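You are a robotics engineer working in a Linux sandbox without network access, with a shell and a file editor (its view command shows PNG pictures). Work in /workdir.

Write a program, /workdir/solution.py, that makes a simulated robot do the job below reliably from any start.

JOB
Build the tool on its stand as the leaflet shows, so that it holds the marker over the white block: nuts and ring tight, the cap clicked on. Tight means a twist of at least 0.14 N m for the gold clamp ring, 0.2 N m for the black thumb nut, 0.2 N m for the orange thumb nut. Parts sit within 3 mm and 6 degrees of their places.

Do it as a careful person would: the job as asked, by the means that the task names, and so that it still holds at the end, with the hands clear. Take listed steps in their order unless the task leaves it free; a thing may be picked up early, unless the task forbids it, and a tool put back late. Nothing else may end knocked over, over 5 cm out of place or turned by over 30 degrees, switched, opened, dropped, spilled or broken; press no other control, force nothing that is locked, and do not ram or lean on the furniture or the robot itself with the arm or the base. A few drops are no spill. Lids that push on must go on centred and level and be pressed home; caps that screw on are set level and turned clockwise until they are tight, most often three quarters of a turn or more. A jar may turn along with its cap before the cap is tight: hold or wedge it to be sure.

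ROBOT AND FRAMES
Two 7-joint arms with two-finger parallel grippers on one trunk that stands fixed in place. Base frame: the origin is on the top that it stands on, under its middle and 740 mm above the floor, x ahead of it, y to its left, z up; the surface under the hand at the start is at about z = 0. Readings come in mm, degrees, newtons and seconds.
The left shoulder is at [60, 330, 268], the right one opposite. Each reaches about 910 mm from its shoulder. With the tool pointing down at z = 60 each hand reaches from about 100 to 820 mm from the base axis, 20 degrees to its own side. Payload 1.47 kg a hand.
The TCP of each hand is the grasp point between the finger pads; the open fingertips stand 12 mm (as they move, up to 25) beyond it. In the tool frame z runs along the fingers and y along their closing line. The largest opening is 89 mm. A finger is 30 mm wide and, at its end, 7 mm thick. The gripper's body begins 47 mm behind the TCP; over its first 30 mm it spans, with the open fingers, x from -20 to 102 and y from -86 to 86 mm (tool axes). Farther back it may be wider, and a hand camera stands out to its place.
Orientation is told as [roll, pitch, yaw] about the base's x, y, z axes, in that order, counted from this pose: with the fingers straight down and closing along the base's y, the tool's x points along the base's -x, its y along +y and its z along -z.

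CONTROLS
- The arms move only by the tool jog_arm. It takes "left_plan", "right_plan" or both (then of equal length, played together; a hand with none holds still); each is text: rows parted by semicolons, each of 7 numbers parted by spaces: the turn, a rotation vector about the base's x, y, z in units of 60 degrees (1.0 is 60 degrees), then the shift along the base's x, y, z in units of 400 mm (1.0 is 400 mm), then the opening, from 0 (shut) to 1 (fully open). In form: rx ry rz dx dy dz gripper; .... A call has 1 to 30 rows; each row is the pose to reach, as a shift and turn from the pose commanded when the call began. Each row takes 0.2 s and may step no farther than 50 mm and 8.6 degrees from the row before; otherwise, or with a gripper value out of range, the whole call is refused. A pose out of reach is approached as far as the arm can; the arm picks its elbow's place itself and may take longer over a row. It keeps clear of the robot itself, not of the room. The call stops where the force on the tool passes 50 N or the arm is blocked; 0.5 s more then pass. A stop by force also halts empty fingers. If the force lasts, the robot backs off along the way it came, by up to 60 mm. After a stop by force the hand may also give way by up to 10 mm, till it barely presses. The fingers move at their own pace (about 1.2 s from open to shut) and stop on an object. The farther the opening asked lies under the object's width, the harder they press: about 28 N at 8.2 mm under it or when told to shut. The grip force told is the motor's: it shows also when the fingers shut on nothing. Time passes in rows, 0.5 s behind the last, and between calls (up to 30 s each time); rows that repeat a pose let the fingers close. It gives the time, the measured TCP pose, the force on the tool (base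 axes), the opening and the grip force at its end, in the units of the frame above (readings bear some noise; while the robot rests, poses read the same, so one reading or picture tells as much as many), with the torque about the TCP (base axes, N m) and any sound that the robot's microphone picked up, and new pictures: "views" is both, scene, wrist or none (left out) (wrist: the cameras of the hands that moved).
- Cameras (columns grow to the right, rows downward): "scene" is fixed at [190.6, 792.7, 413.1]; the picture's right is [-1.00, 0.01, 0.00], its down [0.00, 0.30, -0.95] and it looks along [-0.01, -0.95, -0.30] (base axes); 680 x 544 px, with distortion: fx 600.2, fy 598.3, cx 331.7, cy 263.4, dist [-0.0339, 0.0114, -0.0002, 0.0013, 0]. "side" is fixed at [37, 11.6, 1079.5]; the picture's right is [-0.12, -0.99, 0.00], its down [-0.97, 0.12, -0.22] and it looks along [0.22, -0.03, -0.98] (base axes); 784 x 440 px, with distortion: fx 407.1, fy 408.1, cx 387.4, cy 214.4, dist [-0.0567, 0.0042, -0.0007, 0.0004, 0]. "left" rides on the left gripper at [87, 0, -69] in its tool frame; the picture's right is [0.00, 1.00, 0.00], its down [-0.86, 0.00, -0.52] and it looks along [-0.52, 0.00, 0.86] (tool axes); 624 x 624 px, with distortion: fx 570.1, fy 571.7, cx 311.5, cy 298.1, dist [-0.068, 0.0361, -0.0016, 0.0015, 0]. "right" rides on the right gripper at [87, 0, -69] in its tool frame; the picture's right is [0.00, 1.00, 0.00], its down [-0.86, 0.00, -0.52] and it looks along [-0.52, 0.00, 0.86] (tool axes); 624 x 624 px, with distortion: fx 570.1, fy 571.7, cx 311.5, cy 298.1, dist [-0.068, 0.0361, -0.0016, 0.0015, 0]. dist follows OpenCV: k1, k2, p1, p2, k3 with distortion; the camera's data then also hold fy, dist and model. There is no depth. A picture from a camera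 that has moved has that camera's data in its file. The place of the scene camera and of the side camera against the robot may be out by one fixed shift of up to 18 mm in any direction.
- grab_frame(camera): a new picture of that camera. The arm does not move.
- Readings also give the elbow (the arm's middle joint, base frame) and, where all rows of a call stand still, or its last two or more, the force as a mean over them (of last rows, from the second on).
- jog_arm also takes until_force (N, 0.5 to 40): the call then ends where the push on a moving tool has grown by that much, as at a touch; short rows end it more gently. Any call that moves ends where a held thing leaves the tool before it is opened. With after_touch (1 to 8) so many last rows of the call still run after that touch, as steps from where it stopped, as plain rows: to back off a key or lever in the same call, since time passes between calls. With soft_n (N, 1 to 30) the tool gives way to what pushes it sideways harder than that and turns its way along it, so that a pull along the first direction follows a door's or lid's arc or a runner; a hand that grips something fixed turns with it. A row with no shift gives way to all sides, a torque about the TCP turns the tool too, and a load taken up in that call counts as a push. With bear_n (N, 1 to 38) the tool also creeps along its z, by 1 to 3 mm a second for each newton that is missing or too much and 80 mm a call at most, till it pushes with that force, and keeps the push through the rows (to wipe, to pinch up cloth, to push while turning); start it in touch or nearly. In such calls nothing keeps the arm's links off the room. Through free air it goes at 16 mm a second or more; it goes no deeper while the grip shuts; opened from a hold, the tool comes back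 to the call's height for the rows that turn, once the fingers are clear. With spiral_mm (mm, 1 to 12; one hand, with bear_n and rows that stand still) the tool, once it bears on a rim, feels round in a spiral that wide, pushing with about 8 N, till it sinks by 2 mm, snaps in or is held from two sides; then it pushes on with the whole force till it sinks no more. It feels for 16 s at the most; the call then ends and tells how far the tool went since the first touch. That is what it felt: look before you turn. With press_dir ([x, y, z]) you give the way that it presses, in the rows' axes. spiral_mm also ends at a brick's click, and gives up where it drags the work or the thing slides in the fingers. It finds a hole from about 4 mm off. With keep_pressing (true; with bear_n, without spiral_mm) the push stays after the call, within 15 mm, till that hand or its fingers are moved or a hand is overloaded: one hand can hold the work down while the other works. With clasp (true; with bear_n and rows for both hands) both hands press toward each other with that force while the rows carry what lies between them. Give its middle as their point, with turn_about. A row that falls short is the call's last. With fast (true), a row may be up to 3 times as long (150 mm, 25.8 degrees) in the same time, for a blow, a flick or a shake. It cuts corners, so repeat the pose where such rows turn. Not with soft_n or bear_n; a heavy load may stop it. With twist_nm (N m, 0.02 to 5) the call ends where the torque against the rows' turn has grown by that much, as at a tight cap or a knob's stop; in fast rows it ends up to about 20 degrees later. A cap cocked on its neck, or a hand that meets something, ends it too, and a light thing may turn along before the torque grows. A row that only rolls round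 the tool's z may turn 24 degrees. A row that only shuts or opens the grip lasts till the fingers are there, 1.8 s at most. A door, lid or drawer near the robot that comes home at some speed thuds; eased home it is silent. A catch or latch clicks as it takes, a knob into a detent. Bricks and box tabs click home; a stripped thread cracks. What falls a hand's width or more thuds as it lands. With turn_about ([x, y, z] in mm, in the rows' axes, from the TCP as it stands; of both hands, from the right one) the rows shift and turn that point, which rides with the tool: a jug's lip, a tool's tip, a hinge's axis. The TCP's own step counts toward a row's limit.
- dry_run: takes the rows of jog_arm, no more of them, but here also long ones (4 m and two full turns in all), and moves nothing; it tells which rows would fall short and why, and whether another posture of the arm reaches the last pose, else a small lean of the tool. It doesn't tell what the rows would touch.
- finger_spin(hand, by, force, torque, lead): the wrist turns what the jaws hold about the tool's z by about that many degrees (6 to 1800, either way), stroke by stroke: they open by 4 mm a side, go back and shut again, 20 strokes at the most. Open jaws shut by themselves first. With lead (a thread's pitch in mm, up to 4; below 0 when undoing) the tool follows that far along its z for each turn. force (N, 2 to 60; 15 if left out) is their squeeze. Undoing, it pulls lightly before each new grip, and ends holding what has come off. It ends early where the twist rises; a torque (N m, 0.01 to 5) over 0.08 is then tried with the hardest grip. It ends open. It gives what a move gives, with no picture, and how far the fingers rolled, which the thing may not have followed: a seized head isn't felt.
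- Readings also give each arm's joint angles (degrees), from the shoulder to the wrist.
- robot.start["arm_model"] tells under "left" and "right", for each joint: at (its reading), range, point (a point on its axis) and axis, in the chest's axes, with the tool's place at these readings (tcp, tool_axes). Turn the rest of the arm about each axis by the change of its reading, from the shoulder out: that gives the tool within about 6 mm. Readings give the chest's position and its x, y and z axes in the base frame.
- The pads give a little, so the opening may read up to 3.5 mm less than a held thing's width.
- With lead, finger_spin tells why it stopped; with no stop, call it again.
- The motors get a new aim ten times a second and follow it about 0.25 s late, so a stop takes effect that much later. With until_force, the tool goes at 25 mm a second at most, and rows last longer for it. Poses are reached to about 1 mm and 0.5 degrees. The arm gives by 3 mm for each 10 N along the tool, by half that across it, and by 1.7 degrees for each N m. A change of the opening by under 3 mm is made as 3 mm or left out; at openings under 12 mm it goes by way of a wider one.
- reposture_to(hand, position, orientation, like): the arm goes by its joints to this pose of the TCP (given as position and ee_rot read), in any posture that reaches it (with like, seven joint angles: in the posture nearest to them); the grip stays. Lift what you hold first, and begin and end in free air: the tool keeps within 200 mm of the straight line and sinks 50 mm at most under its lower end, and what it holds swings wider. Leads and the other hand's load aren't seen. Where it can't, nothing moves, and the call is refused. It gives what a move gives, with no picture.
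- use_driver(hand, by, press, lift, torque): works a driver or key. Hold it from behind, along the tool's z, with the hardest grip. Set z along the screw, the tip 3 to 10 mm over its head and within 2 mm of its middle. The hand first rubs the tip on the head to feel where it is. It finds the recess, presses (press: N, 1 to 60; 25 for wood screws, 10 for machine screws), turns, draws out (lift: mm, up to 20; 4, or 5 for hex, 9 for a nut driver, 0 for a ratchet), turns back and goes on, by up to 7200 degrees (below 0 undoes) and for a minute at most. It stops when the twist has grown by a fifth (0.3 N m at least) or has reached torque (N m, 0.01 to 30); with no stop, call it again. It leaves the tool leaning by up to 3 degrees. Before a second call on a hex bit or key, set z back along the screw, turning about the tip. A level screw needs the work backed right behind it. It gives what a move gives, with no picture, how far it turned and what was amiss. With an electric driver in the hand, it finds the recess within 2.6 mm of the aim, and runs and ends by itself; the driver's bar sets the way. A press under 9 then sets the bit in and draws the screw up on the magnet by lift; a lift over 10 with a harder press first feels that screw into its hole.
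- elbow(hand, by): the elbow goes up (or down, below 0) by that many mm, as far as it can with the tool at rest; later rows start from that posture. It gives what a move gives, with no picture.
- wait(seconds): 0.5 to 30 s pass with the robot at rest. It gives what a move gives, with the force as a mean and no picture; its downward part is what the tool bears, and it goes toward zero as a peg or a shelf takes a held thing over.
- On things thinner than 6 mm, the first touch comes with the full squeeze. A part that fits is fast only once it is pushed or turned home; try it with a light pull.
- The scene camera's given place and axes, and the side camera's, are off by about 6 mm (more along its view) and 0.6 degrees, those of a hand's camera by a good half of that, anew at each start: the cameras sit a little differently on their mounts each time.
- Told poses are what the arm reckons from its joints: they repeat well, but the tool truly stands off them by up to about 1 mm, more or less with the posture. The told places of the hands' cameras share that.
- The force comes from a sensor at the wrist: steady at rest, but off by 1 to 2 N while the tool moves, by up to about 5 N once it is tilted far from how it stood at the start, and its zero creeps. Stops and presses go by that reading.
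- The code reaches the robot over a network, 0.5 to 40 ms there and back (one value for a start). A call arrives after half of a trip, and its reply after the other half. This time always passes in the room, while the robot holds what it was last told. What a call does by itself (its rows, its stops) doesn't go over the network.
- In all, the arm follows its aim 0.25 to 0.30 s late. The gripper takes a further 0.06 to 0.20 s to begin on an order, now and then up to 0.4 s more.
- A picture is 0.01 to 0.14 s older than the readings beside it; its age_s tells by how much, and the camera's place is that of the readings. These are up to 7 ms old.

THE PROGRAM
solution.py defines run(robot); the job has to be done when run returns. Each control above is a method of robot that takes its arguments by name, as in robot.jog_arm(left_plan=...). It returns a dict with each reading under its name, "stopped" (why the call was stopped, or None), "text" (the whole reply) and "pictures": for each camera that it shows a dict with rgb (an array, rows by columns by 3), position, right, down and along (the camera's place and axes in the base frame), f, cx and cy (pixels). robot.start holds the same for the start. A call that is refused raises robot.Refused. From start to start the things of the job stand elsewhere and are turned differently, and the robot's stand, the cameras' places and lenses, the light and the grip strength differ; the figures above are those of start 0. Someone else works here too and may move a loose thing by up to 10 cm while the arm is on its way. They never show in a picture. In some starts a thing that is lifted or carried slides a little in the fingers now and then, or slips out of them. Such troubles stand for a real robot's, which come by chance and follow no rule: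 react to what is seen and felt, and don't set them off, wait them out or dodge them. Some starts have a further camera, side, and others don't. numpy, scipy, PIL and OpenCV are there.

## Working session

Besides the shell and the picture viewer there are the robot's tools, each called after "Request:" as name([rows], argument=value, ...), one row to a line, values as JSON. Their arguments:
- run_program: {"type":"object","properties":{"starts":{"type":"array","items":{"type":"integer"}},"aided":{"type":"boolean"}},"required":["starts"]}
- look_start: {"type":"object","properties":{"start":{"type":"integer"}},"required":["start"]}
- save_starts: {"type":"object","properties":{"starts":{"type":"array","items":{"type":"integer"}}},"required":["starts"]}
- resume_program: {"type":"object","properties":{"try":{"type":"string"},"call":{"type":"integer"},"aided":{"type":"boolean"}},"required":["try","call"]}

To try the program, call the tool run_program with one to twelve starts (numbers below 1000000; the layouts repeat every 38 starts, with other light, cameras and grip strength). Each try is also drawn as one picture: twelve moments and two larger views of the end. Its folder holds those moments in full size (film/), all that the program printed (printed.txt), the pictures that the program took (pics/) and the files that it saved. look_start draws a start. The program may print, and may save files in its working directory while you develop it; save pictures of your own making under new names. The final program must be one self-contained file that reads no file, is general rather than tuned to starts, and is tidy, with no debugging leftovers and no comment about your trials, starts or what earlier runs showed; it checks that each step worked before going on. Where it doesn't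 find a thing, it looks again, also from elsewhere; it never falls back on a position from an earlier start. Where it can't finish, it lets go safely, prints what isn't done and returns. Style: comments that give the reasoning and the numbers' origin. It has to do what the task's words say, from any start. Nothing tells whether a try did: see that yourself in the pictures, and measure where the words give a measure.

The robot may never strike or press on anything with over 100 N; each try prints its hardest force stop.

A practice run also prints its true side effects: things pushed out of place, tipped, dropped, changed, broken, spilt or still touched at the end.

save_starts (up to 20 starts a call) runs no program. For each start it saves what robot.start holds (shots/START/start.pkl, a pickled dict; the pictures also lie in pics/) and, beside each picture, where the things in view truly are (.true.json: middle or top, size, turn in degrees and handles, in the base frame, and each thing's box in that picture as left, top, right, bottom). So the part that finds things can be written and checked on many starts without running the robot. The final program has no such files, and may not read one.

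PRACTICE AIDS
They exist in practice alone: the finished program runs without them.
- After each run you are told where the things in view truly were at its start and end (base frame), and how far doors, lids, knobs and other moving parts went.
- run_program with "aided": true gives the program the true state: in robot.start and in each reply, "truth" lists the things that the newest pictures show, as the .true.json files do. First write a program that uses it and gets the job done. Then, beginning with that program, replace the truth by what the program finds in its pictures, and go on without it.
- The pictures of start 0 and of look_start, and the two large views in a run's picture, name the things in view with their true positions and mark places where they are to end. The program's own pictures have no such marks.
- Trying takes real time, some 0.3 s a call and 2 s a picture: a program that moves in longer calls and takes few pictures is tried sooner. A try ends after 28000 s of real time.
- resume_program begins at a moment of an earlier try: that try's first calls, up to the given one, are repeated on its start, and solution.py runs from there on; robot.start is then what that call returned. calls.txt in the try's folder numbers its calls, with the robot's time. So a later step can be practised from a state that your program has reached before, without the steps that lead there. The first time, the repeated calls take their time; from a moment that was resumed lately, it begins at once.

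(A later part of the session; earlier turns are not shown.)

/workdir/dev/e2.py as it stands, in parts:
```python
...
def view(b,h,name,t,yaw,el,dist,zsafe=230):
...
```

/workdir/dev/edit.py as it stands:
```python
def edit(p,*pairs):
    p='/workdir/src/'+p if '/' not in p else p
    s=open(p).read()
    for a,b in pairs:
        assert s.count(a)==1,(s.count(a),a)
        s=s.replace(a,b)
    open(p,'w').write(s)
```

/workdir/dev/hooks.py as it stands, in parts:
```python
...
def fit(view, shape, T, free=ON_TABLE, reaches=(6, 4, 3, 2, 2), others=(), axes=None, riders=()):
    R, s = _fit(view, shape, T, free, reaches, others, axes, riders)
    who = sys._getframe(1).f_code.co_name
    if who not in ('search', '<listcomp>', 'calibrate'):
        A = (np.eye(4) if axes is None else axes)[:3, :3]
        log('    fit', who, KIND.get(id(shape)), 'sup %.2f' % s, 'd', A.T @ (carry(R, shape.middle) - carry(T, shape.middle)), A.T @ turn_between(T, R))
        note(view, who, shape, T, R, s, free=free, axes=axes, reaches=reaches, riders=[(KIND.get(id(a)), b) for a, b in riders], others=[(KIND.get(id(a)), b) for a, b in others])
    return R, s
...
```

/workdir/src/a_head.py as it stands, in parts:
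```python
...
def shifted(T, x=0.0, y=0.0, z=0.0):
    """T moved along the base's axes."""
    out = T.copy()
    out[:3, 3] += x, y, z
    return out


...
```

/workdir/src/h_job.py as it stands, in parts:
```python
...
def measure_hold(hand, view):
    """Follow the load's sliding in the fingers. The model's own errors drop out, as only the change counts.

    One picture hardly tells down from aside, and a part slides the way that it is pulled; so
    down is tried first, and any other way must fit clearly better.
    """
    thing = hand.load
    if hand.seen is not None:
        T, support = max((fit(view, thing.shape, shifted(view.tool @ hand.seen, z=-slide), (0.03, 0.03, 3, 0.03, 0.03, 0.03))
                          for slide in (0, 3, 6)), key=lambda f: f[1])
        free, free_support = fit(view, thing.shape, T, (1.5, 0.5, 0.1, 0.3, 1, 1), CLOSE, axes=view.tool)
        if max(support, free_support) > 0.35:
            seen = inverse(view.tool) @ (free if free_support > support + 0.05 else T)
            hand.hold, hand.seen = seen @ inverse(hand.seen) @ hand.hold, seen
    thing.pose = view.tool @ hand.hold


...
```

View /workdir/view/a.png

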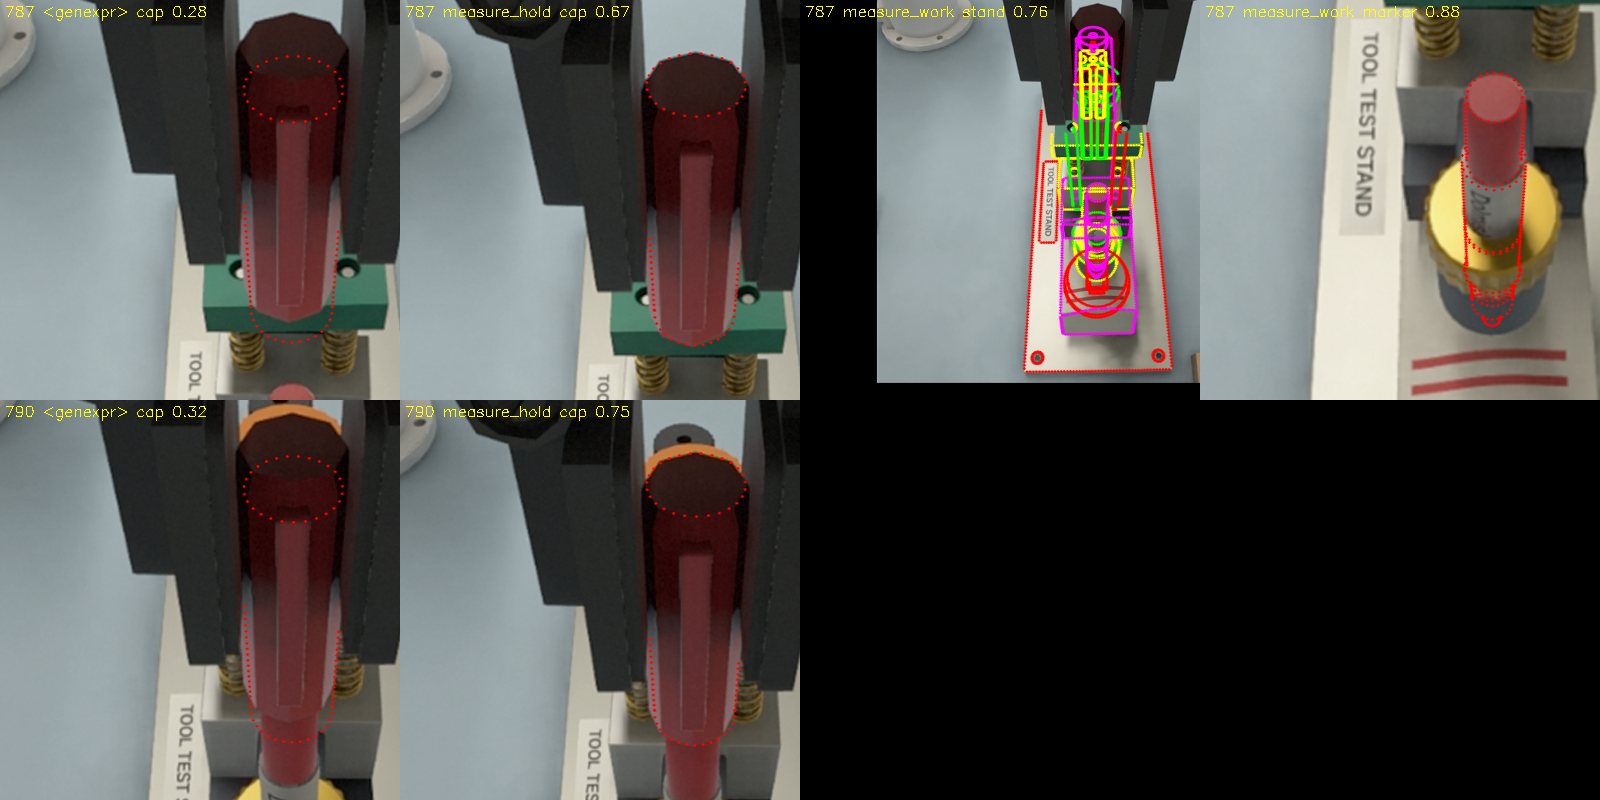

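```bash
cd /workdir; cat > /tmp/e.py <<'EOF'
import sys; sys.path.insert(0,'dev')
from edit import edit
edit('src/h_job.py', ('''    thing = hand.load
    if hand.seen is not None:
        T, support = max((fit(view, thing.shape, shifted(view.tool @ hand.seen, z=-slide), (0.03, 0.03, 3, 0.03, 0.03, 0.03))
                          for slide in (0, 3, 6)), key=lambda f: f[1])
        free,''', '''    def slid_by(slides):
        return max((fit(view, thing.shape, shifted(view.tool @ hand.seen, z=-slide), (0.03, 0.03, 3, 0.03, 0.03, 0.03))
                    for slide in slides), key=lambda f: f[1])

    thing = hand.load
    if hand.seen is not None:
        T, support = slid_by((0, 3, 6))
        if support < 0.3:       # a long slide needs more proof, as a slender part's sides fit at any height
            far = slid_by(range(9, 28, 3))
            T, support = far if far[1] > 0.45 else (T, support)
        free,'''))
EOF
python /tmp/e.py; bash dev/build.sh; cat src/d_arm.py src/e_hand.py
```

```text
2722 solution.py

# ---------------------------------------------------------------- arm kinematics

def turning(axis, angles):
    """Rotation matrices about one axis, for an array of angles in radians."""
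    K = np.cross(np.eye(3), axis)
    angles = np.asarray(angles)[..., None, None]
    return np.eye(3) + np.sin(angles) * K + (1 - np.cos(angles)) * (K @ K)


def apply(matrices, vectors):
    return (matrices @ vectors[..., None])[..., 0]


def turn_onto(axis, p, q):
    """The angle about the axis that turns p toward q."""
    return np.arctan2((np.cross(axis, p) * q).sum(-1), (p * q).sum(-1) - (p @ axis) * (q @ axis))


def turns_giving(axis, p, q, product):
    """The two angles about the axis at which p, once turned, has this dot product with q (nan if none)."""
    size = norm(np.cross(axis, p)) * norm(np.cross(axis, q))
    cosine = (product - (p @ axis) * (q @ axis)) / np.maximum(size, 1e-9)
    spread = np.arccos(np.where(np.abs(cosine) <= 1.001, np.clip(cosine, -1, 1), np.nan))
    return turn_onto(axis, p, q) + np.multiply.outer((-1, 1), spread)


class Arm:
    """One arm's joints, as robot.start["arm_model"] tells them."""

    def __init__(self, model, chest):
        self.at, self.limits = np.array(model["at"]), np.array(model["range"])
        self.axes = np.array(model["axis"]) @ chest[:3, :3].T
        self.axes /= norm(self.axes)[:, None]
        self.points = carry(chest, model["point"])
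        home = np.eye(4)
        home[:3, :3] = Rotation.from_matrix(np.transpose(model["tool_axes"])).as_matrix()
        home[:3, 3] = model["tcp"]
        self.home = chest @ home
        self.shoulder, upper, elbow, wrist, _, flange = self.points[1:]
        knuckle = flange - 97 * self.home[:3, 2]
        # Balls round the links: the joint that each rides behind, its middle and its radius.
        housing = self.shoulder + 65 * self.axes[1] * self.axes[0, 2]
        balls = ([(1, p, 55) for p in (housing, housing + 0.3 * (upper - self.shoulder))]
                 + [(2, p, 58) for p in np.linspace(self.shoulder, upper, 5)[1:]] + [(3, elbow, 75)]
                 + [(3, p, r) for p, r in zip(np.linspace(elbow, wrist, 7)[1:], (85, 75, 62, 55, 55, 58))]
                 + [(5, knuckle, 52), (5, flange, 45)])
        self.ball_joint, self.ball_middle, self.ball_radius = (np.array(column) for column in zip(*balls))

    def links(self, joints):
        """How each link has moved from the model's own posture, for an array of postures."""
        angles = np.radians(joints - self.at)
        moves, total = [], np.eye(4)
        for k in range(7):
            step = np.zeros(angles.shape[:-1] + (4, 4))
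            step[..., :3, :3] = turning(self.axes[k], angles[..., k])
            step[..., :3, 3] = self.points[k] - step[..., :3, :3] @ self.points[k]
            step[..., 3, 3] = 1
            total = total @ step
            moves.append(total)
        return np.stack(moves, -3)

    def tool(self, joints):
        return self.links(joints)[..., 6, :, :] @ self.home

    def balls(self, joints):
        moves = self.links(joints)[..., self.ball_joint, :, :]
        return apply(moves[..., :3, :3], self.ball_middle) + moves[..., :3, 3]

    def postures(self, T):
        """All postures that reach a tool pose, 2 degrees inside the limits.

        Joint 7 is stepped through, beginning where the arm lies in one upright
        plane. For each step the others follow in closed form, as the axes of
        joints 1 to 3 meet in the shoulder and those of 5 and 6 in the wrist.
        """
        a, shoulder, elbow, wrist = self.axes, self.shoulder, self.points[3], self.points[4]
        G = T @ inverse(self.home)
        outward = G[:3, :3].T @ ((T[:3, 3] - shoulder) * (1, 1, 0))
        t7 = np.pi / 2 - turn_onto(a[6], a[5], outward) + np.radians(np.arange(0, 360, 6.0))
        back = turning(a[6], -t7)
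        R = G[:3, :3] @ back
        span = carry(G, back @ (wrist - self.points[6]) + self.points[6]) - shoulder
        forearm, upper = wrist - elbow, shoulder - elbow
        t4 = turns_giving(a[3], forearm, upper, (forearm @ forearm + upper @ upper - norm(span) ** 2) / 2)
        span4, span6 = forearm - turning(a[3], -t4) @ upper, apply(R.swapaxes(-1, -2), span)
        t6 = turns_giving(a[5], span6, a[4], span4 @ a[4])
        t5 = turn_onto(a[4], apply(turning(a[5], t6), span6), span4)
        R3 = R @ (turning(a[3], t4) @ turning(a[4], t5) @ turning(a[5], t6)).swapaxes(-1, -2)
        t2 = turns_giving(a[1], a[2], a[0], R3 @ a[2] @ a[0])
        t1 = turn_onto(a[0], turning(a[1], t2) @ a[2], R3 @ a[2])
        rest = (turning(a[0], t1) @ turning(a[1], t2)).swapaxes(-1, -2) @ R3
        t3 = turn_onto(a[2], a[3], rest @ a[3])
        joints = np.degrees(np.stack(np.broadcast_arrays(t1, t2, t3, t4, t5, t6, t7), -1)).reshape(-1, 7) + self.at
        middle = self.limits.mean(1)
        joints = wrap(joints[~np.isnan(joints).any(1)] - middle) + middle
        return joints[self.slack(joints).min(1) > 2]

    def slack(self, joints):
        return np.minimum(joints - self.limits[:, 0], self.limits[:, 1] - joints)

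    def strain(self, joints):
        """Near 0 for an easy posture: elbow up, arm in one plane, no joint near its end.

        A wrist that is bent backward costs much, as the way out of that posture tips the load.
        """
        near_end = np.maximum(1 - self.slack(joints) / (20, 20, 20, 14, 20, 20, 25), 0) ** 2
        stretched = np.maximum(1 - (joints[..., 3] - 20) / 25, 0) ** 2     # the arm is straight at about 23 degrees
        return 4 * near_end.sum(-1) + 3 * stretched + ((joints[..., [2, 4]] / 50) ** 2).sum(-1) + 12 * (joints[..., 5] < 0)

# ---------------------------------------------------------------- clearance and moves

class Thing:
    """A part or a piece of furniture, at the pose where it was last seen. It moves along with its base."""

    def __init__(self, kind, T, base=None):
        self.kind, self.shape, self.pose, self.base = kind, SHAPES[kind], T, base
        self.placed = self.lost = False

    @property
    def middle(self):
        return carry(self.pose, self.shape.middle)


def ball_skin(count=160):
    z = np.linspace(-1, 1, count)
    angle = np.arange(count) * np.pi * (3 - np.sqrt(5))
    return np.c_[np.sqrt(1 - z * z) * np.cos(angle), np.sqrt(1 - z * z) * np.sin(angle), z]


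def box_corners(boxes):
    return np.concatenate([list(itertools.product(*box.T)) for box in boxes])


def lowest(boxes, T):
    return carry(T, box_corners(boxes))[:, 2].min()


def box_gap(boxes, T, points):
    """How near the points come to boxes that are given in the frame T (up to 60 mm)."""
    local = carry(inverse(T), points)
    local = local[((local > boxes.min((0, 1)) - 60) & (local < boxes.max((0, 1)) + 60)).all(1)]
    outside = np.maximum(boxes[:, None, 0] - local, local - boxes[:, None, 1]).clip(0)
    return float(np.sqrt((outside * outside).sum(-1).min(initial=3600)))


def swept(boxes, travel):
    """The room that the boxes take when the tool comes in along its z."""
    return boxes - np.array([(0, 0, travel), (0, 0, 0)])


def backed(T, distance):
    return T @ pose(z=-distance)


# The robot refuses a move that brings a hand within about 200 mm of the other arm's shoulder.
SHOULDER_ROOM = np.concatenate([hoop(165, z, 48) for z in range(230, 701, 20)])
COLUMN_SKIN = np.concatenate([hoop(60, z, 48) + (*column, 0) for column in COLUMNS for z in range(0, 320, 8)])


def column_cost(T, opening):
    """The robot keeps a gripper 70 mm, give or take 10, from a column's axis."""
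    if norm(T[:2, 3] - COLUMNS).min() > 290:
        return 0.0
    gap = box_gap(hand_boxes(opening), T, COLUMN_SKIN)
    return 10 * max(1 - gap / 25, 0) ** 2 if gap > 0 else np.inf


class Surroundings:
    """All that one arm must keep clear of, as points: the things, and the other arm.

    A plan for later moves leaves that arm out, as it will have made way by then. For a part
    that lies on something, that top is the floor, and what is lower doesn't count.
    """

    def __init__(self, hand, skip=(), later=False, floor=0.0):
        self.hand, self.floor, other = hand, floor, hand.other
        clouds = [carry(t.pose, t.shape.skin) for t in hand.cell.known(without=[hand.load, *skip])]
        clouds.append(SHOULDER_ROOM + other.arm.shoulder * (1, 1, 0))
        if not later:
            clouds += [middle + r * ball_skin() for middle, r in zip(other.arm.balls(other.joints), other.arm.ball_radius)]
            clouds.append(carry(other.pose, box_corners(hand_boxes(other.width))))
        points = np.concatenate(clouds)
        self.points, self.tree = points[points[:, 2] > floor + 1], cKDTree(points, balanced_tree=False)

    def gap(self, boxes, T):
        return box_gap(boxes, T, self.points)

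    def arm_gap(self, joints):
        """The room round the links from the elbow on; the upper arm only sweeps over its own column."""
        arm = self.hand.arm
        balls = arm.balls(joints)[..., 5:, :]
        distance = np.minimum(self.tree.query(balls, distance_upper_bound=150)[0], balls[..., 2])
        return (distance - arm.ball_radius[5:]).min(-1)

    def tool_gap(self, T, opening):
        """The room round the gripper and its load, the table included."""
        return min(self.hand.lowest_point(T, opening), *(self.gap(*solid) for solid in self.hand.bulk(T, opening)))

    def posture(self, poses, opening=FULL_OPENING):
        """The easiest posture at the first pose from which the arm can pass through the rest, and its cost."""
        arm, later, total = self.hand.arm, None, None
        for T in poses[::-1]:
            joints = arm.postures(T)
            joints = joints[np.argsort(arm.strain(joints))[:30]]
            if not len(joints):
                return np.inf, None
            gap = self.arm_gap(joints)
            cost = (arm.strain(joints) + np.where(gap > 5, (1 - gap / 50).clip(0) * 3, np.inf)) / len(poses)
            if later is not None:
                change = np.abs(joints[:, None] - later)
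                cost += (total + (change[..., [0, 2, 4]].max(-1) / 30) ** 2
                         + np.where(change.max(-1) > 110, np.inf, 0)).min(1)
            later, total = joints, cost
        return float(total.min()) + max(column_cost(T, opening) for T in poses), later[total.argmin()]


def between(A, B, count):
    """Poses on the straight way from A to B, in count steps."""
    twist = np.r_[B[:3, 3] - A[:3, 3], np.radians(turn_between(A, B))]
    return [twisted(A, twist * k / count, A[:3, 3]) for k in range(1, count + 1)]


GIVE = 0.5              # how far a push leaves the tool behind its aim, in mm for each newton
OVER_PARTS = 114.0      # the hands cross the bench above the tallest loose part, the body (108 mm)


class Hand:
    """One arm with its gripper and camera."""

    def __init__(self, cell, side):
        self.cell, self.side = cell, side
        chest = pose(*cell.readings["chest position"])
        chest[:3, :3] = np.transpose(cell.readings["chest axes"])
        self.arm = Arm(cell.readings["arm_model"][side], chest)
        self.mount = np.eye(4)
        self.aim = self.pose            # the pose last commanded, from which rows count
        self.opening = FULL_OPENING     # as last asked; 0 when it grips
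        self.load = self.hold = None    # what it holds, and that thing's pose in the tool frame
        self.seen = self.held = None    # that pose as the camera shows it, and the opening read on gripping
        self.pick = None                # how and where it was taken
        self.way_out = None             # in a tight place: the direction out, and how far along it the free air begins
        self.failures = []              # tool poses at which something went wrong

    def reading(self, name):
        return np.array(self.cell.readings[f"{self.side}_{name}"], float)

    @property
    def other(self):
        return self.cell.hands[self is self.cell.hands[0]]

    @property
    def pose(self):
        return pose(*self.reading("position"), *self.reading("ee_rot")[::-1]) @ DOWN

    @property
    def joints(self):
        return self.reading("joint angles")

    @property
    def width(self):
        return float(self.reading("grip_width"))

    def bulk(self, T, opening):
        """The boxes round the gripper and its load at the tool pose T, each set with its frame."""
        return [(hand_boxes(opening), T)] + ([(self.load.shape.bounds, T @ self.hold)] if self.load else [])

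    def lowest_point(self, T, opening):
        return min(lowest(*solid) for solid in self.bulk(T, opening))

    def distrust(self, T):
        """The extra cost of a pose like those that failed before."""
        return 3 * sum(alike(T, failure, 25, 25) for failure in self.failures)

    def look(self):
        picture = self.cell.call("grab_frame", camera=self.side)["pictures"][self.side]
        return View(picture, self, self.width)

    def plan(self, rows):
        """jog_arm's text for (pose, opening) rows."""
        numbers = [np.r_[turn_between(self.aim, T) / 60, (T[:3, 3] - self.aim[:3, 3]) / 400, min(opening / FULL_OPENING, 1)]
                   for T, opening in rows]
        return {f"{self.side}_plan": "; ".join(" ".join(f"{n:.6f}" for n in row) for row in numbers)}

    def act(self, control, aim=None, **arguments):
        """Call a control that moves this hand. Friction leaves it up to 0.7 mm off its aim; if it
        is farther off, or was stopped, or finds its own way, the robot has taken a new aim where it is."""
        reply = self.cell.call(control, **arguments)
        kept = (aim is not None and not reply["stopped"] and norm(aim[:3, 3] - self.pose[:3, 3]) < 1.5 + 0.4 * norm(self.reading("force"))
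                and norm(turn_between(aim, self.pose)) < 1.5)
        self.aim = aim if kept else shifted(self.pose, z=-GIVE * self.reading("force")[2] * ("bear_n" in arguments))
        if self.load and ("left the tool" in str(reply["stopped"]) or self.width < self.held - 3.5):
            thing, self.load = self.load, None
            thing.pose, thing.lost = self.pose @ self.hold, True
            raise Trouble(f"the {thing.kind} slipped out of the fingers")
        return reply

    def jog(self, rows, **options):
        """Play (pose, opening) rows. Returns why they were stopped, or None."""
        aim = None if "bear_n" in options else rows[-1][0]
        self.opening = rows[-1][1]
        return self.act("jog_arm", aim, views="none", **self.plan(rows), **options)["stopped"]

    def rows(self, stops, step):
        """Poses on the straight ways from stop to stop; a row may turn by 8.6 degrees at most."""
        poses = [self.aim]
        for T in stops:
            count = max(norm(T[:3, 3] - poses[-1][:3, 3]) / step, norm(turn_between(poses[-1], T)) / 8)
            poses += between(poses[-1], T, int(np.clip(np.ceil(count), 1, 28)))
        return poses[1:]

    def move(self, T, step=40.0, within=5.0):
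        """Go straight to T through free air, and get within so many mm and degrees of it."""
        stopped = self.jog([(P, self.opening) for P in self.rows([T], step) + [T]])
        if stopped:
            raise Blocked(f"the {self.side} hand did not get through: {stopped}")
        self.arrive(T, within)

    def arrive(self, T, within):
        """Where the arm has fallen short, it is sure to do so again, and also with the hand turned round."""
        if not alike(self.pose, T, within, within):
            self.failures += [T, T @ pose(yaw=180)] * 2
            raise Blocked(f"the {self.side} arm fell short")

    def enter(self, outward):
        """Note the way out, before going from here into a tight place."""
        self.way_out = np.array(outward), np.dot(outward, self.aim[:3, 3])

    def leave(self, farther=0.0):
        """Go back out; it does no harm if the arm falls a little short."""
        outward, level = self.way_out
        self.move(shifted(self.aim, *outward * max(level + farther - outward @ self.aim[:3, 3], 0)), 25, np.inf)
        self.way_out = None

    def feel(self, stops, force, step=4.0):
        """Go through the stops until the push has grown by the force. Returns whether it touched."""
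        touched = bool(self.jog([(P, self.opening) for P in self.rows(stops, step)], until_force=force))
        self.arrive(stops[-1], np.inf if touched else 7)
        return touched

    def set_fingers(self, opening):
        self.jog([(self.aim, opening)] * 2)

    def bear(self, force, rows=3, **options):
        """Creep down until the tool pushes with the force."""
        self.jog([(self.aim, self.opening)] * rows, bear_n=force, press_dir=[0, 0, -1], **options)

    def roll(self, angle, pace, **options):
        """Turn about the tool's axis, clockwise from above, by so many degrees a row."""
        count = int(np.ceil(abs(angle) / pace))
        return self.jog([(self.aim @ pose(yaw=angle * k / count), self.opening) for k in range(1, count + 1)], **options)

    def exit(self, T, joints, level, around, opening):
        """A straight way from T up to a level, and a little aside if that gives more room or reach.

        Returns the pose and the posture at its end, or None.
        """
        best, least = (-np.inf, None), min(around.tool_gap(T, opening), 10) - 1
        for aside in np.r_[[(0, 0, 0)], hoop(60, 0, 8), hoop(130, 0, 8), hoop(220, 0, 8)]:
            P = shifted(T, *aside[:2], max(level - T[2, 3], 0))
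            if norm(P[:3, 3] - T[:3, 3]) < 3:
                P, posture = T, joints
            else:
                postures = self.arm.postures(P)
                postures = postures[np.abs(postures - joints).max(1) < 60]
                if not len(postures):
                    continue
                posture = postures[(norm(postures - joints) / 30 + self.arm.strain(postures)).argmin()]
            strained = max(self.arm.strain(posture) - self.arm.strain(joints), 0)
            merit = min(around.tool_gap(P, opening), 25) - norm(aside) / 15 - 4 * strained
            if merit > best[0] and all(around.tool_gap(Q, opening) >= least for Q in between(T, P, 8)):
                best = merit, (P, posture)
            if best[0] > 21:
                break
        return best[1]

    def route(self, T, joints, around, floor, opening):
        """The lowest clear way to T: up, across by the joints, and down. Returns the ends and the postures across.

        If need be, it goes by way of one or two easy postures, 350 mm out from the shoulder.
        """
        arm = self.arm

        @functools.cache
        def clear(a, b):
            """A move by the joints may stray a little from the straight joint path, so it gets 20 mm of room."""
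            path = np.linspace(a, b, int(np.abs(np.subtract(b, a)).max() / 4) + 2)
            if around.arm_gap(path).min() < 5:
                return False
            poses = arm.tool(path)
            least = max(min(20, *(around.tool_gap(poses[k], opening) - 2 for k in (0, -1))), 7)
            return all(around.tool_gap(P, opening) > least for P in poses)

        @functools.cache
        def exits(level):
            return self.exit(self.pose, self.joints, level, around, opening), self.exit(T, joints, level, around, opening)

        @functools.cache
        def easy(azimuth):
            return around.posture([tool_pose(carry(pose(*arm.shoulder[:2], 0, azimuth), (350, 0, 420)), azimuth + 180)])[1]

        floor = max(min(self.pose[2, 3], T[2, 3]), floor)
        if norm(T[:2, 3] - self.pose[:2, 3]) > 20 or norm(turn_between(self.pose, T)) > 20:
            floor = max(floor, *(P[2, 3] - self.lowest_point(P, opening) + OVER_PARTS for P in (self.pose, T)))
        for detours, level in itertools.product(range(3), np.arange(floor, floor + 420, 40)):
            if None not in exits(level):
                (up, over), (first, last) = zip(*exits(level))
                ways = ([first, *map(easy, azimuths), last] for azimuths in itertools.permutations(range(-90, 91, 30), detours))
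                ways = [np.array(way) for way in ways if all(stop is not None for stop in way)]
                for stops in sorted(ways, key=lambda way: norm(np.diff(way, axis=0)).sum()):
                    if all(clear(tuple(a), tuple(b)) for a, b in zip(stops, stops[1:])):
                        return up, stops, over
        raise Trouble(f"no clear way for the {self.side} hand")

    def reposture(self, T, joints):
        angles = Rotation.from_matrix((T @ DOWN)[:3, :3]).as_euler("xyz", degrees=True)
        reply = self.act("reposture_to", T, hand=self.side, position=T[:3, 3].tolist(),
                         orientation=angles.tolist(), like=joints.tolist())
        if reply["stopped"]:
            raise Blocked(f"the {self.side} arm was stopped: {reply['stopped']}")

    def travel(self, T, joints=None, floor=0.0, opening=None):
        """Go to a pose in free air, in the given posture or else the easiest, crossing no lower than the floor."""
        around = Surroundings(self)
        joints = around.posture([T])[1] if joints is None else joints
        if joints is None:
            raise Trouble(f"out of the {self.side} hand's reach")
        if opening is not None and opening < self.opening - 1:
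            self.set_fingers(opening)
        # reposture_to wants the tool near the straight line, so a wide swing goes in legs of so many degrees.
        for leg in (70, 35, 20):
            up, stops, over = self.route(T, joints, around, floor, max(self.width, opening or 0))
            legs = [q for a, b in zip(stops, stops[1:])
                    for q in np.linspace(a, b, int(np.abs(b - a)[:6].max() / leg) + 2)[1:]]
            try:
                if norm(up[:3, 3] - self.pose[:3, 3]) > 1:
                    self.move(up)
                if opening is not None and opening > self.opening + 1:
                    self.set_fingers(opening)
                for q in legs[:-1]:
                    self.reposture(self.arm.tool(q), q)
                self.reposture(over, legs[-1])
                if over is not T:
                    self.move(T)
                return
            except Blocked as why:
                print(f"{why}; trying a higher way")
                floor = up[2, 3] + 40
        raise Trouble(f"the {self.side} hand can't get there")


class Cell:
    """The robot, its latest readings, and what is known of the bench."""

    def __init__(self, robot):
        self.robot, self.readings = robot, robot.start
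        self.hands = [Hand(self, side) for side in ("left", "right")]
        self.things = [Thing("trunk", pose())]
        self.sounds = []

    def call(self, control, **arguments):
        try:
            reply = getattr(self.robot, control)(**arguments)
        except self.robot.Refused as why:
            raise Blocked(f"{control} was refused: {why}") from why
        self.readings = reply if "left_position" in reply else self.readings
        self.sounds.append(str(reply.get("heard", "")))
        return reply

    def all_of(self, kind):
        return [thing for thing in self.things if thing.kind == kind]

    @property
    def stand(self):
        return next(iter(self.all_of("stand")), None)

    def known(self, without=()):
        return [thing for thing in self.things if not thing.lost and thing not in without]

    def solids(self, without=()):
        """The things that may hide others in a picture, as (shape, pose) pairs."""
        return [(t.shape, t.pose) for t in self.known(without) if t.kind != "walls"]

    def move(self, thing, T):
        """Note a thing's new pose, and that of all that rides on it."""
        for rider in self.things:
            if rider.base is thing:
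                self.move(rider, T @ inverse(thing.pose) @ rider.pose)
        thing.pose = T

    def on_bench(self, points):
        """The bench reaches 650 mm to each side of the stand; until that is found, the middle is searched."""
        x, y = self.stand.pose[:2, 3] if self.stand else (100, 0)
        return (np.abs(points[:, 1] - y) < (630 if self.stand else 400)) & (points[:, 0] < x + 380) & (points[:, 0] > -60)

    def make_way(self, hand, floor=0.0):
        """Park the other hand high up, out on its own side."""
        other = hand.other
        side = np.sign(other.arm.shoulder[1])
        if other.pose[2, 3] > 430 and side * other.pose[1, 3] > 480:
            return
        around = Surroundings(other)
        for azimuth in (85, 70, 55, 40):
            spot = other.arm.shoulder[:2] + carry(pose(yaw=side * azimuth), (270, 0, 0))[:2]
            T = tool_pose((*spot, 460), side * (azimuth + 110))
            cost, joints = around.posture([T])
            if cost < 1 and around.tool_gap(T, FULL_OPENING) > 45:
                other.travel(T, joints, floor)
                return
        raise Trouble(f"no room to park the {other.side} hand")
```

```bash
cd /workdir; python -m pyflakes solution.py 2>&1 | head; grep -n -i -E "trial|start [0-9]|layout|earlier run|debug|TODO|runs/|truth|open\(|imwrite|pickle" solution.py | head; awk 'length>140' solution.py | wc -l; cat src/f_survey.py src/f_tfind.py
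```

```text
python3.13: No module named pyflakes
1021:    """Climb to the pose that the views bear out best, by trials of shrinking size along and about
1023:    trials = np.random.default_rng(0)
1027:            twists = trials.normal(size=(120, 6)) * (trials.random((120, 6)) < 0.6) * size * blur * free
0

# ---------------------------------------------------------------- finding things

ON_BENCH = {"stand": 1, "easel": 1, "rack": 1, "body": 1, "block": 1, "mount": 1, "carriage": 1, "plate": 1,
            "post": 2, "black nut": 2, "orange nut": 1, "ring": 1}
# Where the other parts stand in the rack: along it, and the height of their lower end.
IN_RACK = (("rod", -95, 4), ("rod", -55, 4), ("spring", -20, 20), ("spring", 15, 20), ("cap", 50, 20), ("marker", 90, 23))


def overlap(a, b):
    """Whether two things claim the same room, by more than the 4 mm that a far look may be off."""
    apart = norm(carry(a.pose, a.shape.middle) - carry(b.pose, b.shape.middle))
    if not 22 < apart < 450:
        return apart <= 22
    for outer, inner in ((a, b), (b, a)):
        back = inverse(outer.pose) @ inner.pose
        points = carry(back, np.r_[inner.shape.skin[::3], [inner.shape.middle]])
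        if any((points @ faces[:, :3].T + faces[:, 3]).max(1).min() < -4 for faces in outer.shape.solids):
            return True
    return False


def in_frame(tool, points):
    """Which points a hand's camera would show well: inside the picture, and not near the fingers."""
    local = carry(inverse(tool @ CAMERA), points)
    x, y = local[:, :2].T / np.maximum(local[:, 2], 1)
    return (np.abs(x) < 0.47 - 0.5 * (y - 0.05).clip(0)) & (y > -0.45) & (y < 0.33)


def calibrate(hand, views):
    """Correct the camera's place on the hand so that all its looks at the stand agree.

    In each look the stand and the open fingers are fitted freely. The fingers
    fix where the camera is; the stand, seen from several sides, how it is turned.
    Until the stand has been found, the fingers alone must do.
    """
    stand = hand.cell.stand
    others = hand.cell.solids(without=[stand])
    # What is expected: the mount within 2 to 3 mm and 0.3 degrees; the stand flat on the table.
    prior = np.r_[2, 2, 3, np.radians([0.3] * 3), 20, 20, 1.5, np.radians([0.15, 0.15, 5])] ** -2.0
    total, stand_pose = np.zeros(12), stand.pose if stand else pose()
    for turn, reaches in enumerate(((16, 10, 6, 4), (40, 24, 16, 10, 6, 3), (16, 10, 6, 3), (4, 2, 2))):
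        A, b = np.diag(prior), -prior * total
        for view, shape in itertools.product(views, [SHAPES["stand"]] * bool(stand) + [OPEN_FINGERS] * bool(turn)):
            is_stand = shape is not OPEN_FINGERS
            expected = stand_pose if is_stand else view.tool
            centre = expected[:3, 3]
            T, support = fit(view, shape, expected, (3, 3, 3, 0.3, 0.3, 0.3) if turn else ON_TABLE,
                             reaches[-4:] if is_stand else reaches, others)
            if support < (0.5 if is_stand else 0.75):
                continue
            seen, pull = Sight(view, shape, T, others).equations(T, centre, 2)
            pull += seen @ np.r_[T[:3, 3] - centre, np.radians(turn_between(expected, T))]
            # Each look at the stand has an error of its own: the arm reckons to 0.5 mm, and the
            # plate's bevelled edge leaves its distance open. The fingers are the same in all looks.
            slip = np.r_[(0.5, 0.5, 2) if is_stand else (0.1, 0.1, 0.1), np.radians([0.15, 0.15, 0.1])]
            loosen = np.linalg.inv(np.eye(6) + seen * slip ** 2) / (1 if is_stand else len(views))
            R, lever = view.camera[:3, :3], np.cross(np.eye(3), centre - view.eye)
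            jacobian = np.c_[np.block([[R, -lever @ R], [0 * R, R]]), -np.eye(6) * is_stand]
            A, b = A + jacobian.T @ loosen @ seen @ jacobian, b - jacobian.T @ loosen @ pull
        step = np.linalg.solve(A, b)
        total += step
        hand.mount = hand.mount @ twisted(np.eye(4), step[:6], np.zeros(3))
        stand_pose = twisted(stand_pose, step[6:], stand_pose[:3, 3])


def stations_round(hand, point):
    """Up to three tool poses, well apart, from which the hand's camera looks at a point; and their total cost."""
    around, options = Surroundings(hand, later=True), []
    for yaw, (distance, pitch, cost) in itertools.product(range(0, 360, 30), ((320, 0, 0), (320, 20, 1), (430, 10, 2))):
        T = tool_pose(point, yaw, pitch) @ pose(*(-CAMERA[:3, 3] - distance * CAMERA[:3, 2]))
        if around.tool_gap(T, FULL_OPENING) > 25:
            eye = carry(T, CAMERA[:3, 3])
            hidden = any(blocked(shape.solids, carry(inverse(at), [point]), carry(inverse(at), eye))[0]
                         for shape, at in hand.cell.solids())
            options.append((cost + 3 * hidden + around.posture([T])[0] + hand.distrust(T), yaw, T))
    chosen = []
    for cost, yaw, T in sorted(options, key=lambda option: option[0]):
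        if cost < 8 and len(chosen) < 3 and all(abs(wrap(yaw - other)) > 70 for _, other, _ in chosen):
            chosen.append((cost, yaw, T))
    return sum(cost - 8 for cost, _, _ in chosen), [T for _, _, T in chosen]


def look_round(hands, point, count=3):
    """Pictures of a point from so many sides, by the hand that reaches round it best."""
    # A hand that is parked has a long way to come.
    _, stations, hand = min(((cost + norm(hand.pose[:2, 3] - point[:2]) / 200, stations, hand) for hand in hands
                             for cost, stations in [stations_round(hand, point)]), key=lambda option: option[0])
    views = []
    for T in stations[:count]:
        try:
            hand.cell.make_way(hand)
            hand.travel(T, opening=FULL_OPENING)
            views.append(hand.look())
        except Trouble as why:
            print(why)
            hand.failures.append(T)
    return views


class Survey:
    """Looks over the bench from high up, always from where most of the unseen table shows."""

    HEIGHT = 400.0      # the fingertips stay over 100 mm above the easel, the tallest thing

    def __init__(self, cell):
        self.cell = cell
        self.spots = np.array([(x, y, 10.0) for x in range(-20, 700, 40) for y in range(-960, 961, 40)])
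        self.views, self.sightings = [], []

    def shown(self, tool):
        shown = in_frame(tool, self.spots)
        for thing in self.cell.things:
            if thing.kind in ("trunk", "easel", "corner"):
                back = inverse(thing.pose)
                shown[shown] = ~blocked(thing.shape.solids, carry(back, self.spots[shown]),
                                        carry(back @ tool, CAMERA[:3, 3]), -12)
        return shown

    def next_station(self, hand, looks):
        """The best place for another look by this hand, while its half has table seen fewer times than that."""
        side = np.sign(hand.arm.shoulder[1])
        seen = sum(self.shown(view.tool) * 1 for view in self.views) + np.zeros(len(self.spots))
        wanted = self.cell.on_bench(self.spots) & (side * self.spots[:, 1] > -30) & (seen < looks)
        around = Surroundings(hand)
        stations = [tool_pose((x, side * y, self.HEIGHT), yaw) for x in (260, 350, 440)
                    for y in range(-60, 560, 100) for yaw in range(0, 360, 30)]
        gains = [(self.shown(T) & wanted).sum() for T in stations]
        for k in np.argsort(gains)[::-1]:
            if gains[k] < 4:
                break
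            if around.tool_gap(stations[k], FULL_OPENING) > 45 and around.posture([stations[k]])[0] < 1:
                return stations[k]
        return None

    def study(self, view):
        if np.allclose(view.hand.mount, np.eye(4)):
            calibrate(view.hand, [view])
        self.views.append(view)
        ahead = view.eye[:2] + 250 * view.camera[:2, 2] / norm(view.camera[:2, 2])
        zones = {kind: (ahead, 330) for kind in TOP_FACES if kind != "easel"}
        if self.cell.stand:     # any long edge passes for the easel's, so it is only sought behind the stand
            zones["easel"] = self.cell.stand.pose[:2, 3] + (220, 45), 150, 8
        self.sightings += [(support, kind, T, view) for kind, zone in zones.items()
                           for support, T in search(view, kind, *zone) if support > 0.55]
        self.sort_out()

    def sort_out(self):
        """Keep the best-supported sightings that fit together: no two in one place, none behind the easel."""
        def agreeing(kind, T):
            """The same thing in other views, which are off by up to 12 mm before the cameras are calibrated."""
            best = {}
            for support, other, at, view in self.sightings:
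                if other == kind and norm(at[:2, 3] - T[:2, 3]) < 14:
                    best[view] = max(best.get(view, (0,)), (support, *at[:2, 3]))
            return np.array(list(best.values()))

        ranked = []
        for support, kind, T, view in self.sightings:
            same = agreeing(kind, T)
            middle = np.average(same[:, 1:], 0, weights=same[:, 0] - 0.5)
            ranked.append((support + 0.08 * min(len(same) - 1, 2), kind, shifted(T, *(middle - T[:2, 3])), view))
        order = {"stand": 0, "easel": 1, "rack": 2}
        ranked.sort(key=lambda r: (order.get(r[1], 3), -r[0]))
        cell = self.cell
        cell.things = cell.all_of("trunk")
        for score, kind, T, view in ranked:
            thing = Thing(kind, T)
            if (score < 0.7 or len(cell.all_of(kind)) >= ON_BENCH[kind]
                    or not (100 < T[0, 3] < 450 if kind == "stand" else cell.stand and cell.on_bench(T[None, :3, 3])[0])
                    or any(overlap(thing, other) for other in cell.things)
                    or any(blocked(e.shape.solids, carry(inverse(e.pose), [thing.middle]), carry(inverse(e.pose), view.eye), 5)[0]
                           for e in cell.all_of("easel"))):
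                continue
            cell.things.append(thing)
            if kind == "stand":
                cell.things += [Thing("corner", pose(*(T[:2, 3] + corner))) for corner in CORNERS]
        # Until the stand tells where the walls are, they are taken to be as near as the bench allows.
        cell.things.append(Thing("walls", pose(*(cell.stand.pose[:2, 3] if cell.stand else (230, 230)))))
        for rack in cell.all_of("rack"):
            cell.things += [Thing(kind, rack.pose @ pose(x, 0, z), rack) for kind, x, z in IN_RACK]

    def missing(self):
        return [kind for kind, count in ON_BENCH.items() if len(self.cell.all_of(kind)) < count]

    def sweep(self, looks):
        """Look until all the table has been seen so many times; after the first round, only while something is missing."""
        for hand in self.cell.hands:
            for _ in range(8):
                station = self.next_station(hand, looks) if looks == 1 or self.missing() else None
                if station is None:
                    break
                self.cell.make_way(hand, self.HEIGHT)
                hand.travel(station, floor=self.HEIGHT)
                self.study(hand.look())

    def calibrate(self):
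        """Calibrate both cameras on three looks at the stand or more, and study all the pictures anew."""
        stand, views = self.cell.stand, self.views
        for hand in self.cell.hands:
            good = sum(Sight(view, stand.shape, stand.pose).share > 0.6 for view in views if view.hand is hand)
            if good < 3:
                views += look_round([hand], stand.middle, 3 - good)
            calibrate(hand, [view for view in views if view.hand is hand])
        self.views, self.sightings = [], []
        for view in views:
            self.study(view)

    def run(self):
        cell = self.cell
        self.sort_out()
        for looks in (1, 2, 3):
            if not cell.stand:
                self.sweep(looks)
        if cell.stand:
            self.calibrate()
        for looks in (1, 2, 3):
            self.sweep(looks)
        for kind in self.missing():
            if kind in ("stand", "rack", "easel"):
                raise Trouble(f"the {kind} was not found")
            for _ in range(ON_BENCH[kind] - len(cell.all_of(kind))):
                cell.things.append(Thing(kind, cell.stand.pose))
                cell.things[-1].lost = True


# ---------------------------------------------------------------- things that have moved

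FLAT = (1, 1, 0, 0, 0, 1)       # the freedoms of a thing that lies on a level top
STANDING = (1, 1, 0, 0, 0, 0)   # and of a round one that stands there
ROUND = DISCS + ("rod", "spring", "marker", "cap")


def clues_to(cell, views, thing, near, matching=True):
    """A broad part may lean on the easel, and is too big to match anything that is printed there."""
    unmasked = ("walls", "easel") if matching and thing.kind in BROAD else ("walls",)
    known = [other for other in cell.known(without=[thing]) if other.kind not in unmasked]
    return [Clues(view, known, thing.kind, near) for view in views]


def least_likeness(kind):
    """Chance matches reach 0.2, and 0.3 for the two plain lines of a rod; a spring's outline is ragged."""
    return {"rod": 0.36, "spring": 0.22}.get(kind, 0.35)


def leads(cell, clues, near):
    """The places at which the views show something unexplained, likeliest first, each with its number of views."""
    across = np.arange(-260, 261, 5)
    heights = (5, 16, 28, 45, 70, 100) if len(clues) > 1 else (8,)
    grid = np.stack(np.meshgrid(near[0] + across, near[1] + across, heights), -1).reshape(-1, 3)
    grid = grid[cell.on_bench(grid)]
    strangeness, shown = np.array([clue.strangeness(grid) for clue in clues]).swapaxes(0, 1)
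    views = shown.sum(0)
    # What only one view shows is taken to lie on the table.
    merit = (np.sqrt(strangeness).sum(0) / (views + 0.3)) ** 2 * ((views > 1) | (grid[:, 2] < 10))
    found = []
    while merit.max(initial=0) > 0.08 and len(found) < 6:
        best = merit.argmax()
        found.append((merit[best], grid[best], views[best]))
        merit[norm(grid[:, :2] - grid[best, :2]) < 35] = 0
    return found


def slots_near(cell, kind, point, distance):
    """The poses in which this kind of part stands in the rack, as far as they are near a point in plan."""
    slots = [cell.all_of("rack")[0].pose @ pose(x, 0, z) for other, x, z in IN_RACK if other == kind]
    return [slot for slot in slots if norm(slot[:2, 3] - point[:2]) < distance]


def slot_of(cell, kind, T):
    """The slot of the rack that holds a part with this pose, or None."""
    ends = [T, T @ pose(z=2 * SHAPES[kind].middle[2], pitch=180)][:1 + (kind in EITHER_END)]
    return next((slot for end in ends for slot in slots_near(cell, kind, end[:3, 3], 8)
                 if tilt_of(end) < 25 and end[2, 3] < slot[2, 3] + 40), None)


def settle(cell, clues, thing, T):
    """Note a pose that was found. Most fallen parts are back in the rack, or lie flat or stand upright on
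    the table, the stand or the rack; that fixes their pose better than pictures do."""
    kind, shape, rack = thing.kind, thing.shape, cell.all_of("rack")[0]
    middle = carry(T, shape.middle)
    if kind in EITHER_END and T[2, 2] < 0:
        T = centred(shape, T @ pose(pitch=180), middle)
    if kind in ROUND:
        T = centred(shape, pose(yaw=np.degrees(np.arctan2(T[1, 2], T[0, 2])), pitch=tilt_of(T)), middle)
    rest = slot = slot_of(cell, kind, T)
    if slot is None:
        rest = centred(shape, nearest_rest(kind, T), middle)
        low = carry(rest, shape.skin)[:, 2].min()
        rest = shifted(rest, z=min((0, PLATE_TOP, 20), key=lambda level: abs(level - low)) - low)
    rest_score, rest = polish(clues, shape, rest, FLAT, (1.4, 1, 0.7))
    T = rest if abs(tilt_of(T) - tilt_of(rest)) < 15 and rest_score > 0.85 * likeness(clues, shape, T) else T
    if kind == "block" and tilt_of(T) < 25 and sum(striped_end(clue.view, T) for clue in clues) < 0:
        T = T @ pose(yaw=180)
    thing.pose, thing.base, thing.lost = T, None if slot is None else rack, False


def find(cell, thing):
    """Find a part that has fallen or was moved: look round where it was last, follow up whatever
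    looks strange, and go over the whole bench from there outward."""
    last = np.r_[thing.middle[:2], 10]
    spots = np.array([(x, y, 10) for x in range(60, 700, 190) for y in range(-900, 901, 200)], float)
    spots = spots[cell.on_bench(spots)]
    queue = [(1.0, last, 3)] + [(0.12 - norm(spot - last) / 5000, spot, 1) for spot in spots if norm(spot - last) > 110]
    checked, visits = [], 0
    while queue and visits < 12:
        _, point, count = queue.pop(int(np.argmax([merit for merit, _, _ in queue])))
        if any(norm(point[:2] - other[:2]) < 35 for other in checked):
            continue
        visits += count > 1
        views = look_round(cell.hands, point, count)
        if not views:
            continue
        clues, matches = clues_to(cell, views, thing, point), []
        homes = [(1, carry(slot, thing.shape.middle), len(views)) for slot in slots_near(cell, thing.kind, point, 75)]
        for merit, lead, shown in homes + leads(cell, clues_to(cell, views, thing, point, matching=False), point):
            # Three views with the part well inside them give its pose; any other lead needs its own looks.
            if shown > 1 and norm(lead[:2] - point[:2]) < 75:
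                score, T = best_pose(clues, thing.kind, lead)
                # The rack hides half of what stands in it, and a match just there is hardly chance.
                matches.append((score + 0.12 * (T is not None and slot_of(cell, thing.kind, T) is not None), T))
                if matches[-1][0] > 0.55:
                    break
            else:
                queue.append((merit, lead, 3))
        score, T = max(matches, key=lambda match: match[0], default=(0.0, None))
        if score > least_likeness(thing.kind):
            settle(cell, clues, thing, T)
            return
        checked += [point] * (count > 1)
    raise Trouble(f"the {thing.kind} can't be found")


def relocate(cell, view, thing, least):
    """Measure a loose thing again from close by. With less support than the least, it counts as lost."""
    others, before = cell.solids(without=[thing]), thing.pose
    upright = tilt_of(before) < 1
    if thing.base:      # the rack shows better than the thin, shiny things in it
        rack = thing.base
        T, support = fit(view, rack.shape, rack.pose, reaches=(16, 10, 6, 3, 2, 2), others=cell.solids(without=[rack]))
        if support > 0.6:
            cell.move(rack, T)
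        if thing.kind in ("marker", "cap") and upright:
            T, support = fit(view, thing.shape, thing.pose, (1, 1, 0.05, 1, 1, 0.01), (16, 10, 6, 3, 2, 2), others)
            thing.pose = T if support > 0.5 else thing.pose
    elif thing.kind in TOP_FACES and upright:
        T, support = fit(view, thing.shape, before, reaches=(12, 8, 5, 3, 2, 2), others=others)
        if support < 0.6 and before[2, 3] < 1:
            support, T = max([(support, T), *search(view, thing.kind, before[:2, 3], 30, others=others)], key=lambda f: f[0])
        # A round or square part may have been measured in another of its like turns.
        period = 1e-6 if thing.kind in ROUND else {"post": 90, "mount": 180}.get(thing.kind, 360)
        thing.lost = support < least
        thing.pose = before if thing.lost else T @ pose(yaw=period * round(wrap(yaw_of(before) - yaw_of(T)) / period))
    else:
        score, T = polish(clues_to(cell, [view], thing, thing.middle), thing.shape, before,
                          STANDING if upright and thing.kind in ROUND else FLAT)
        thing.lost = score < least * least_likeness(thing.kind)
        thing.pose = before if thing.lost else T
    if thing.lost:
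        raise Trouble(f"the {thing.kind} is not where it was")
```

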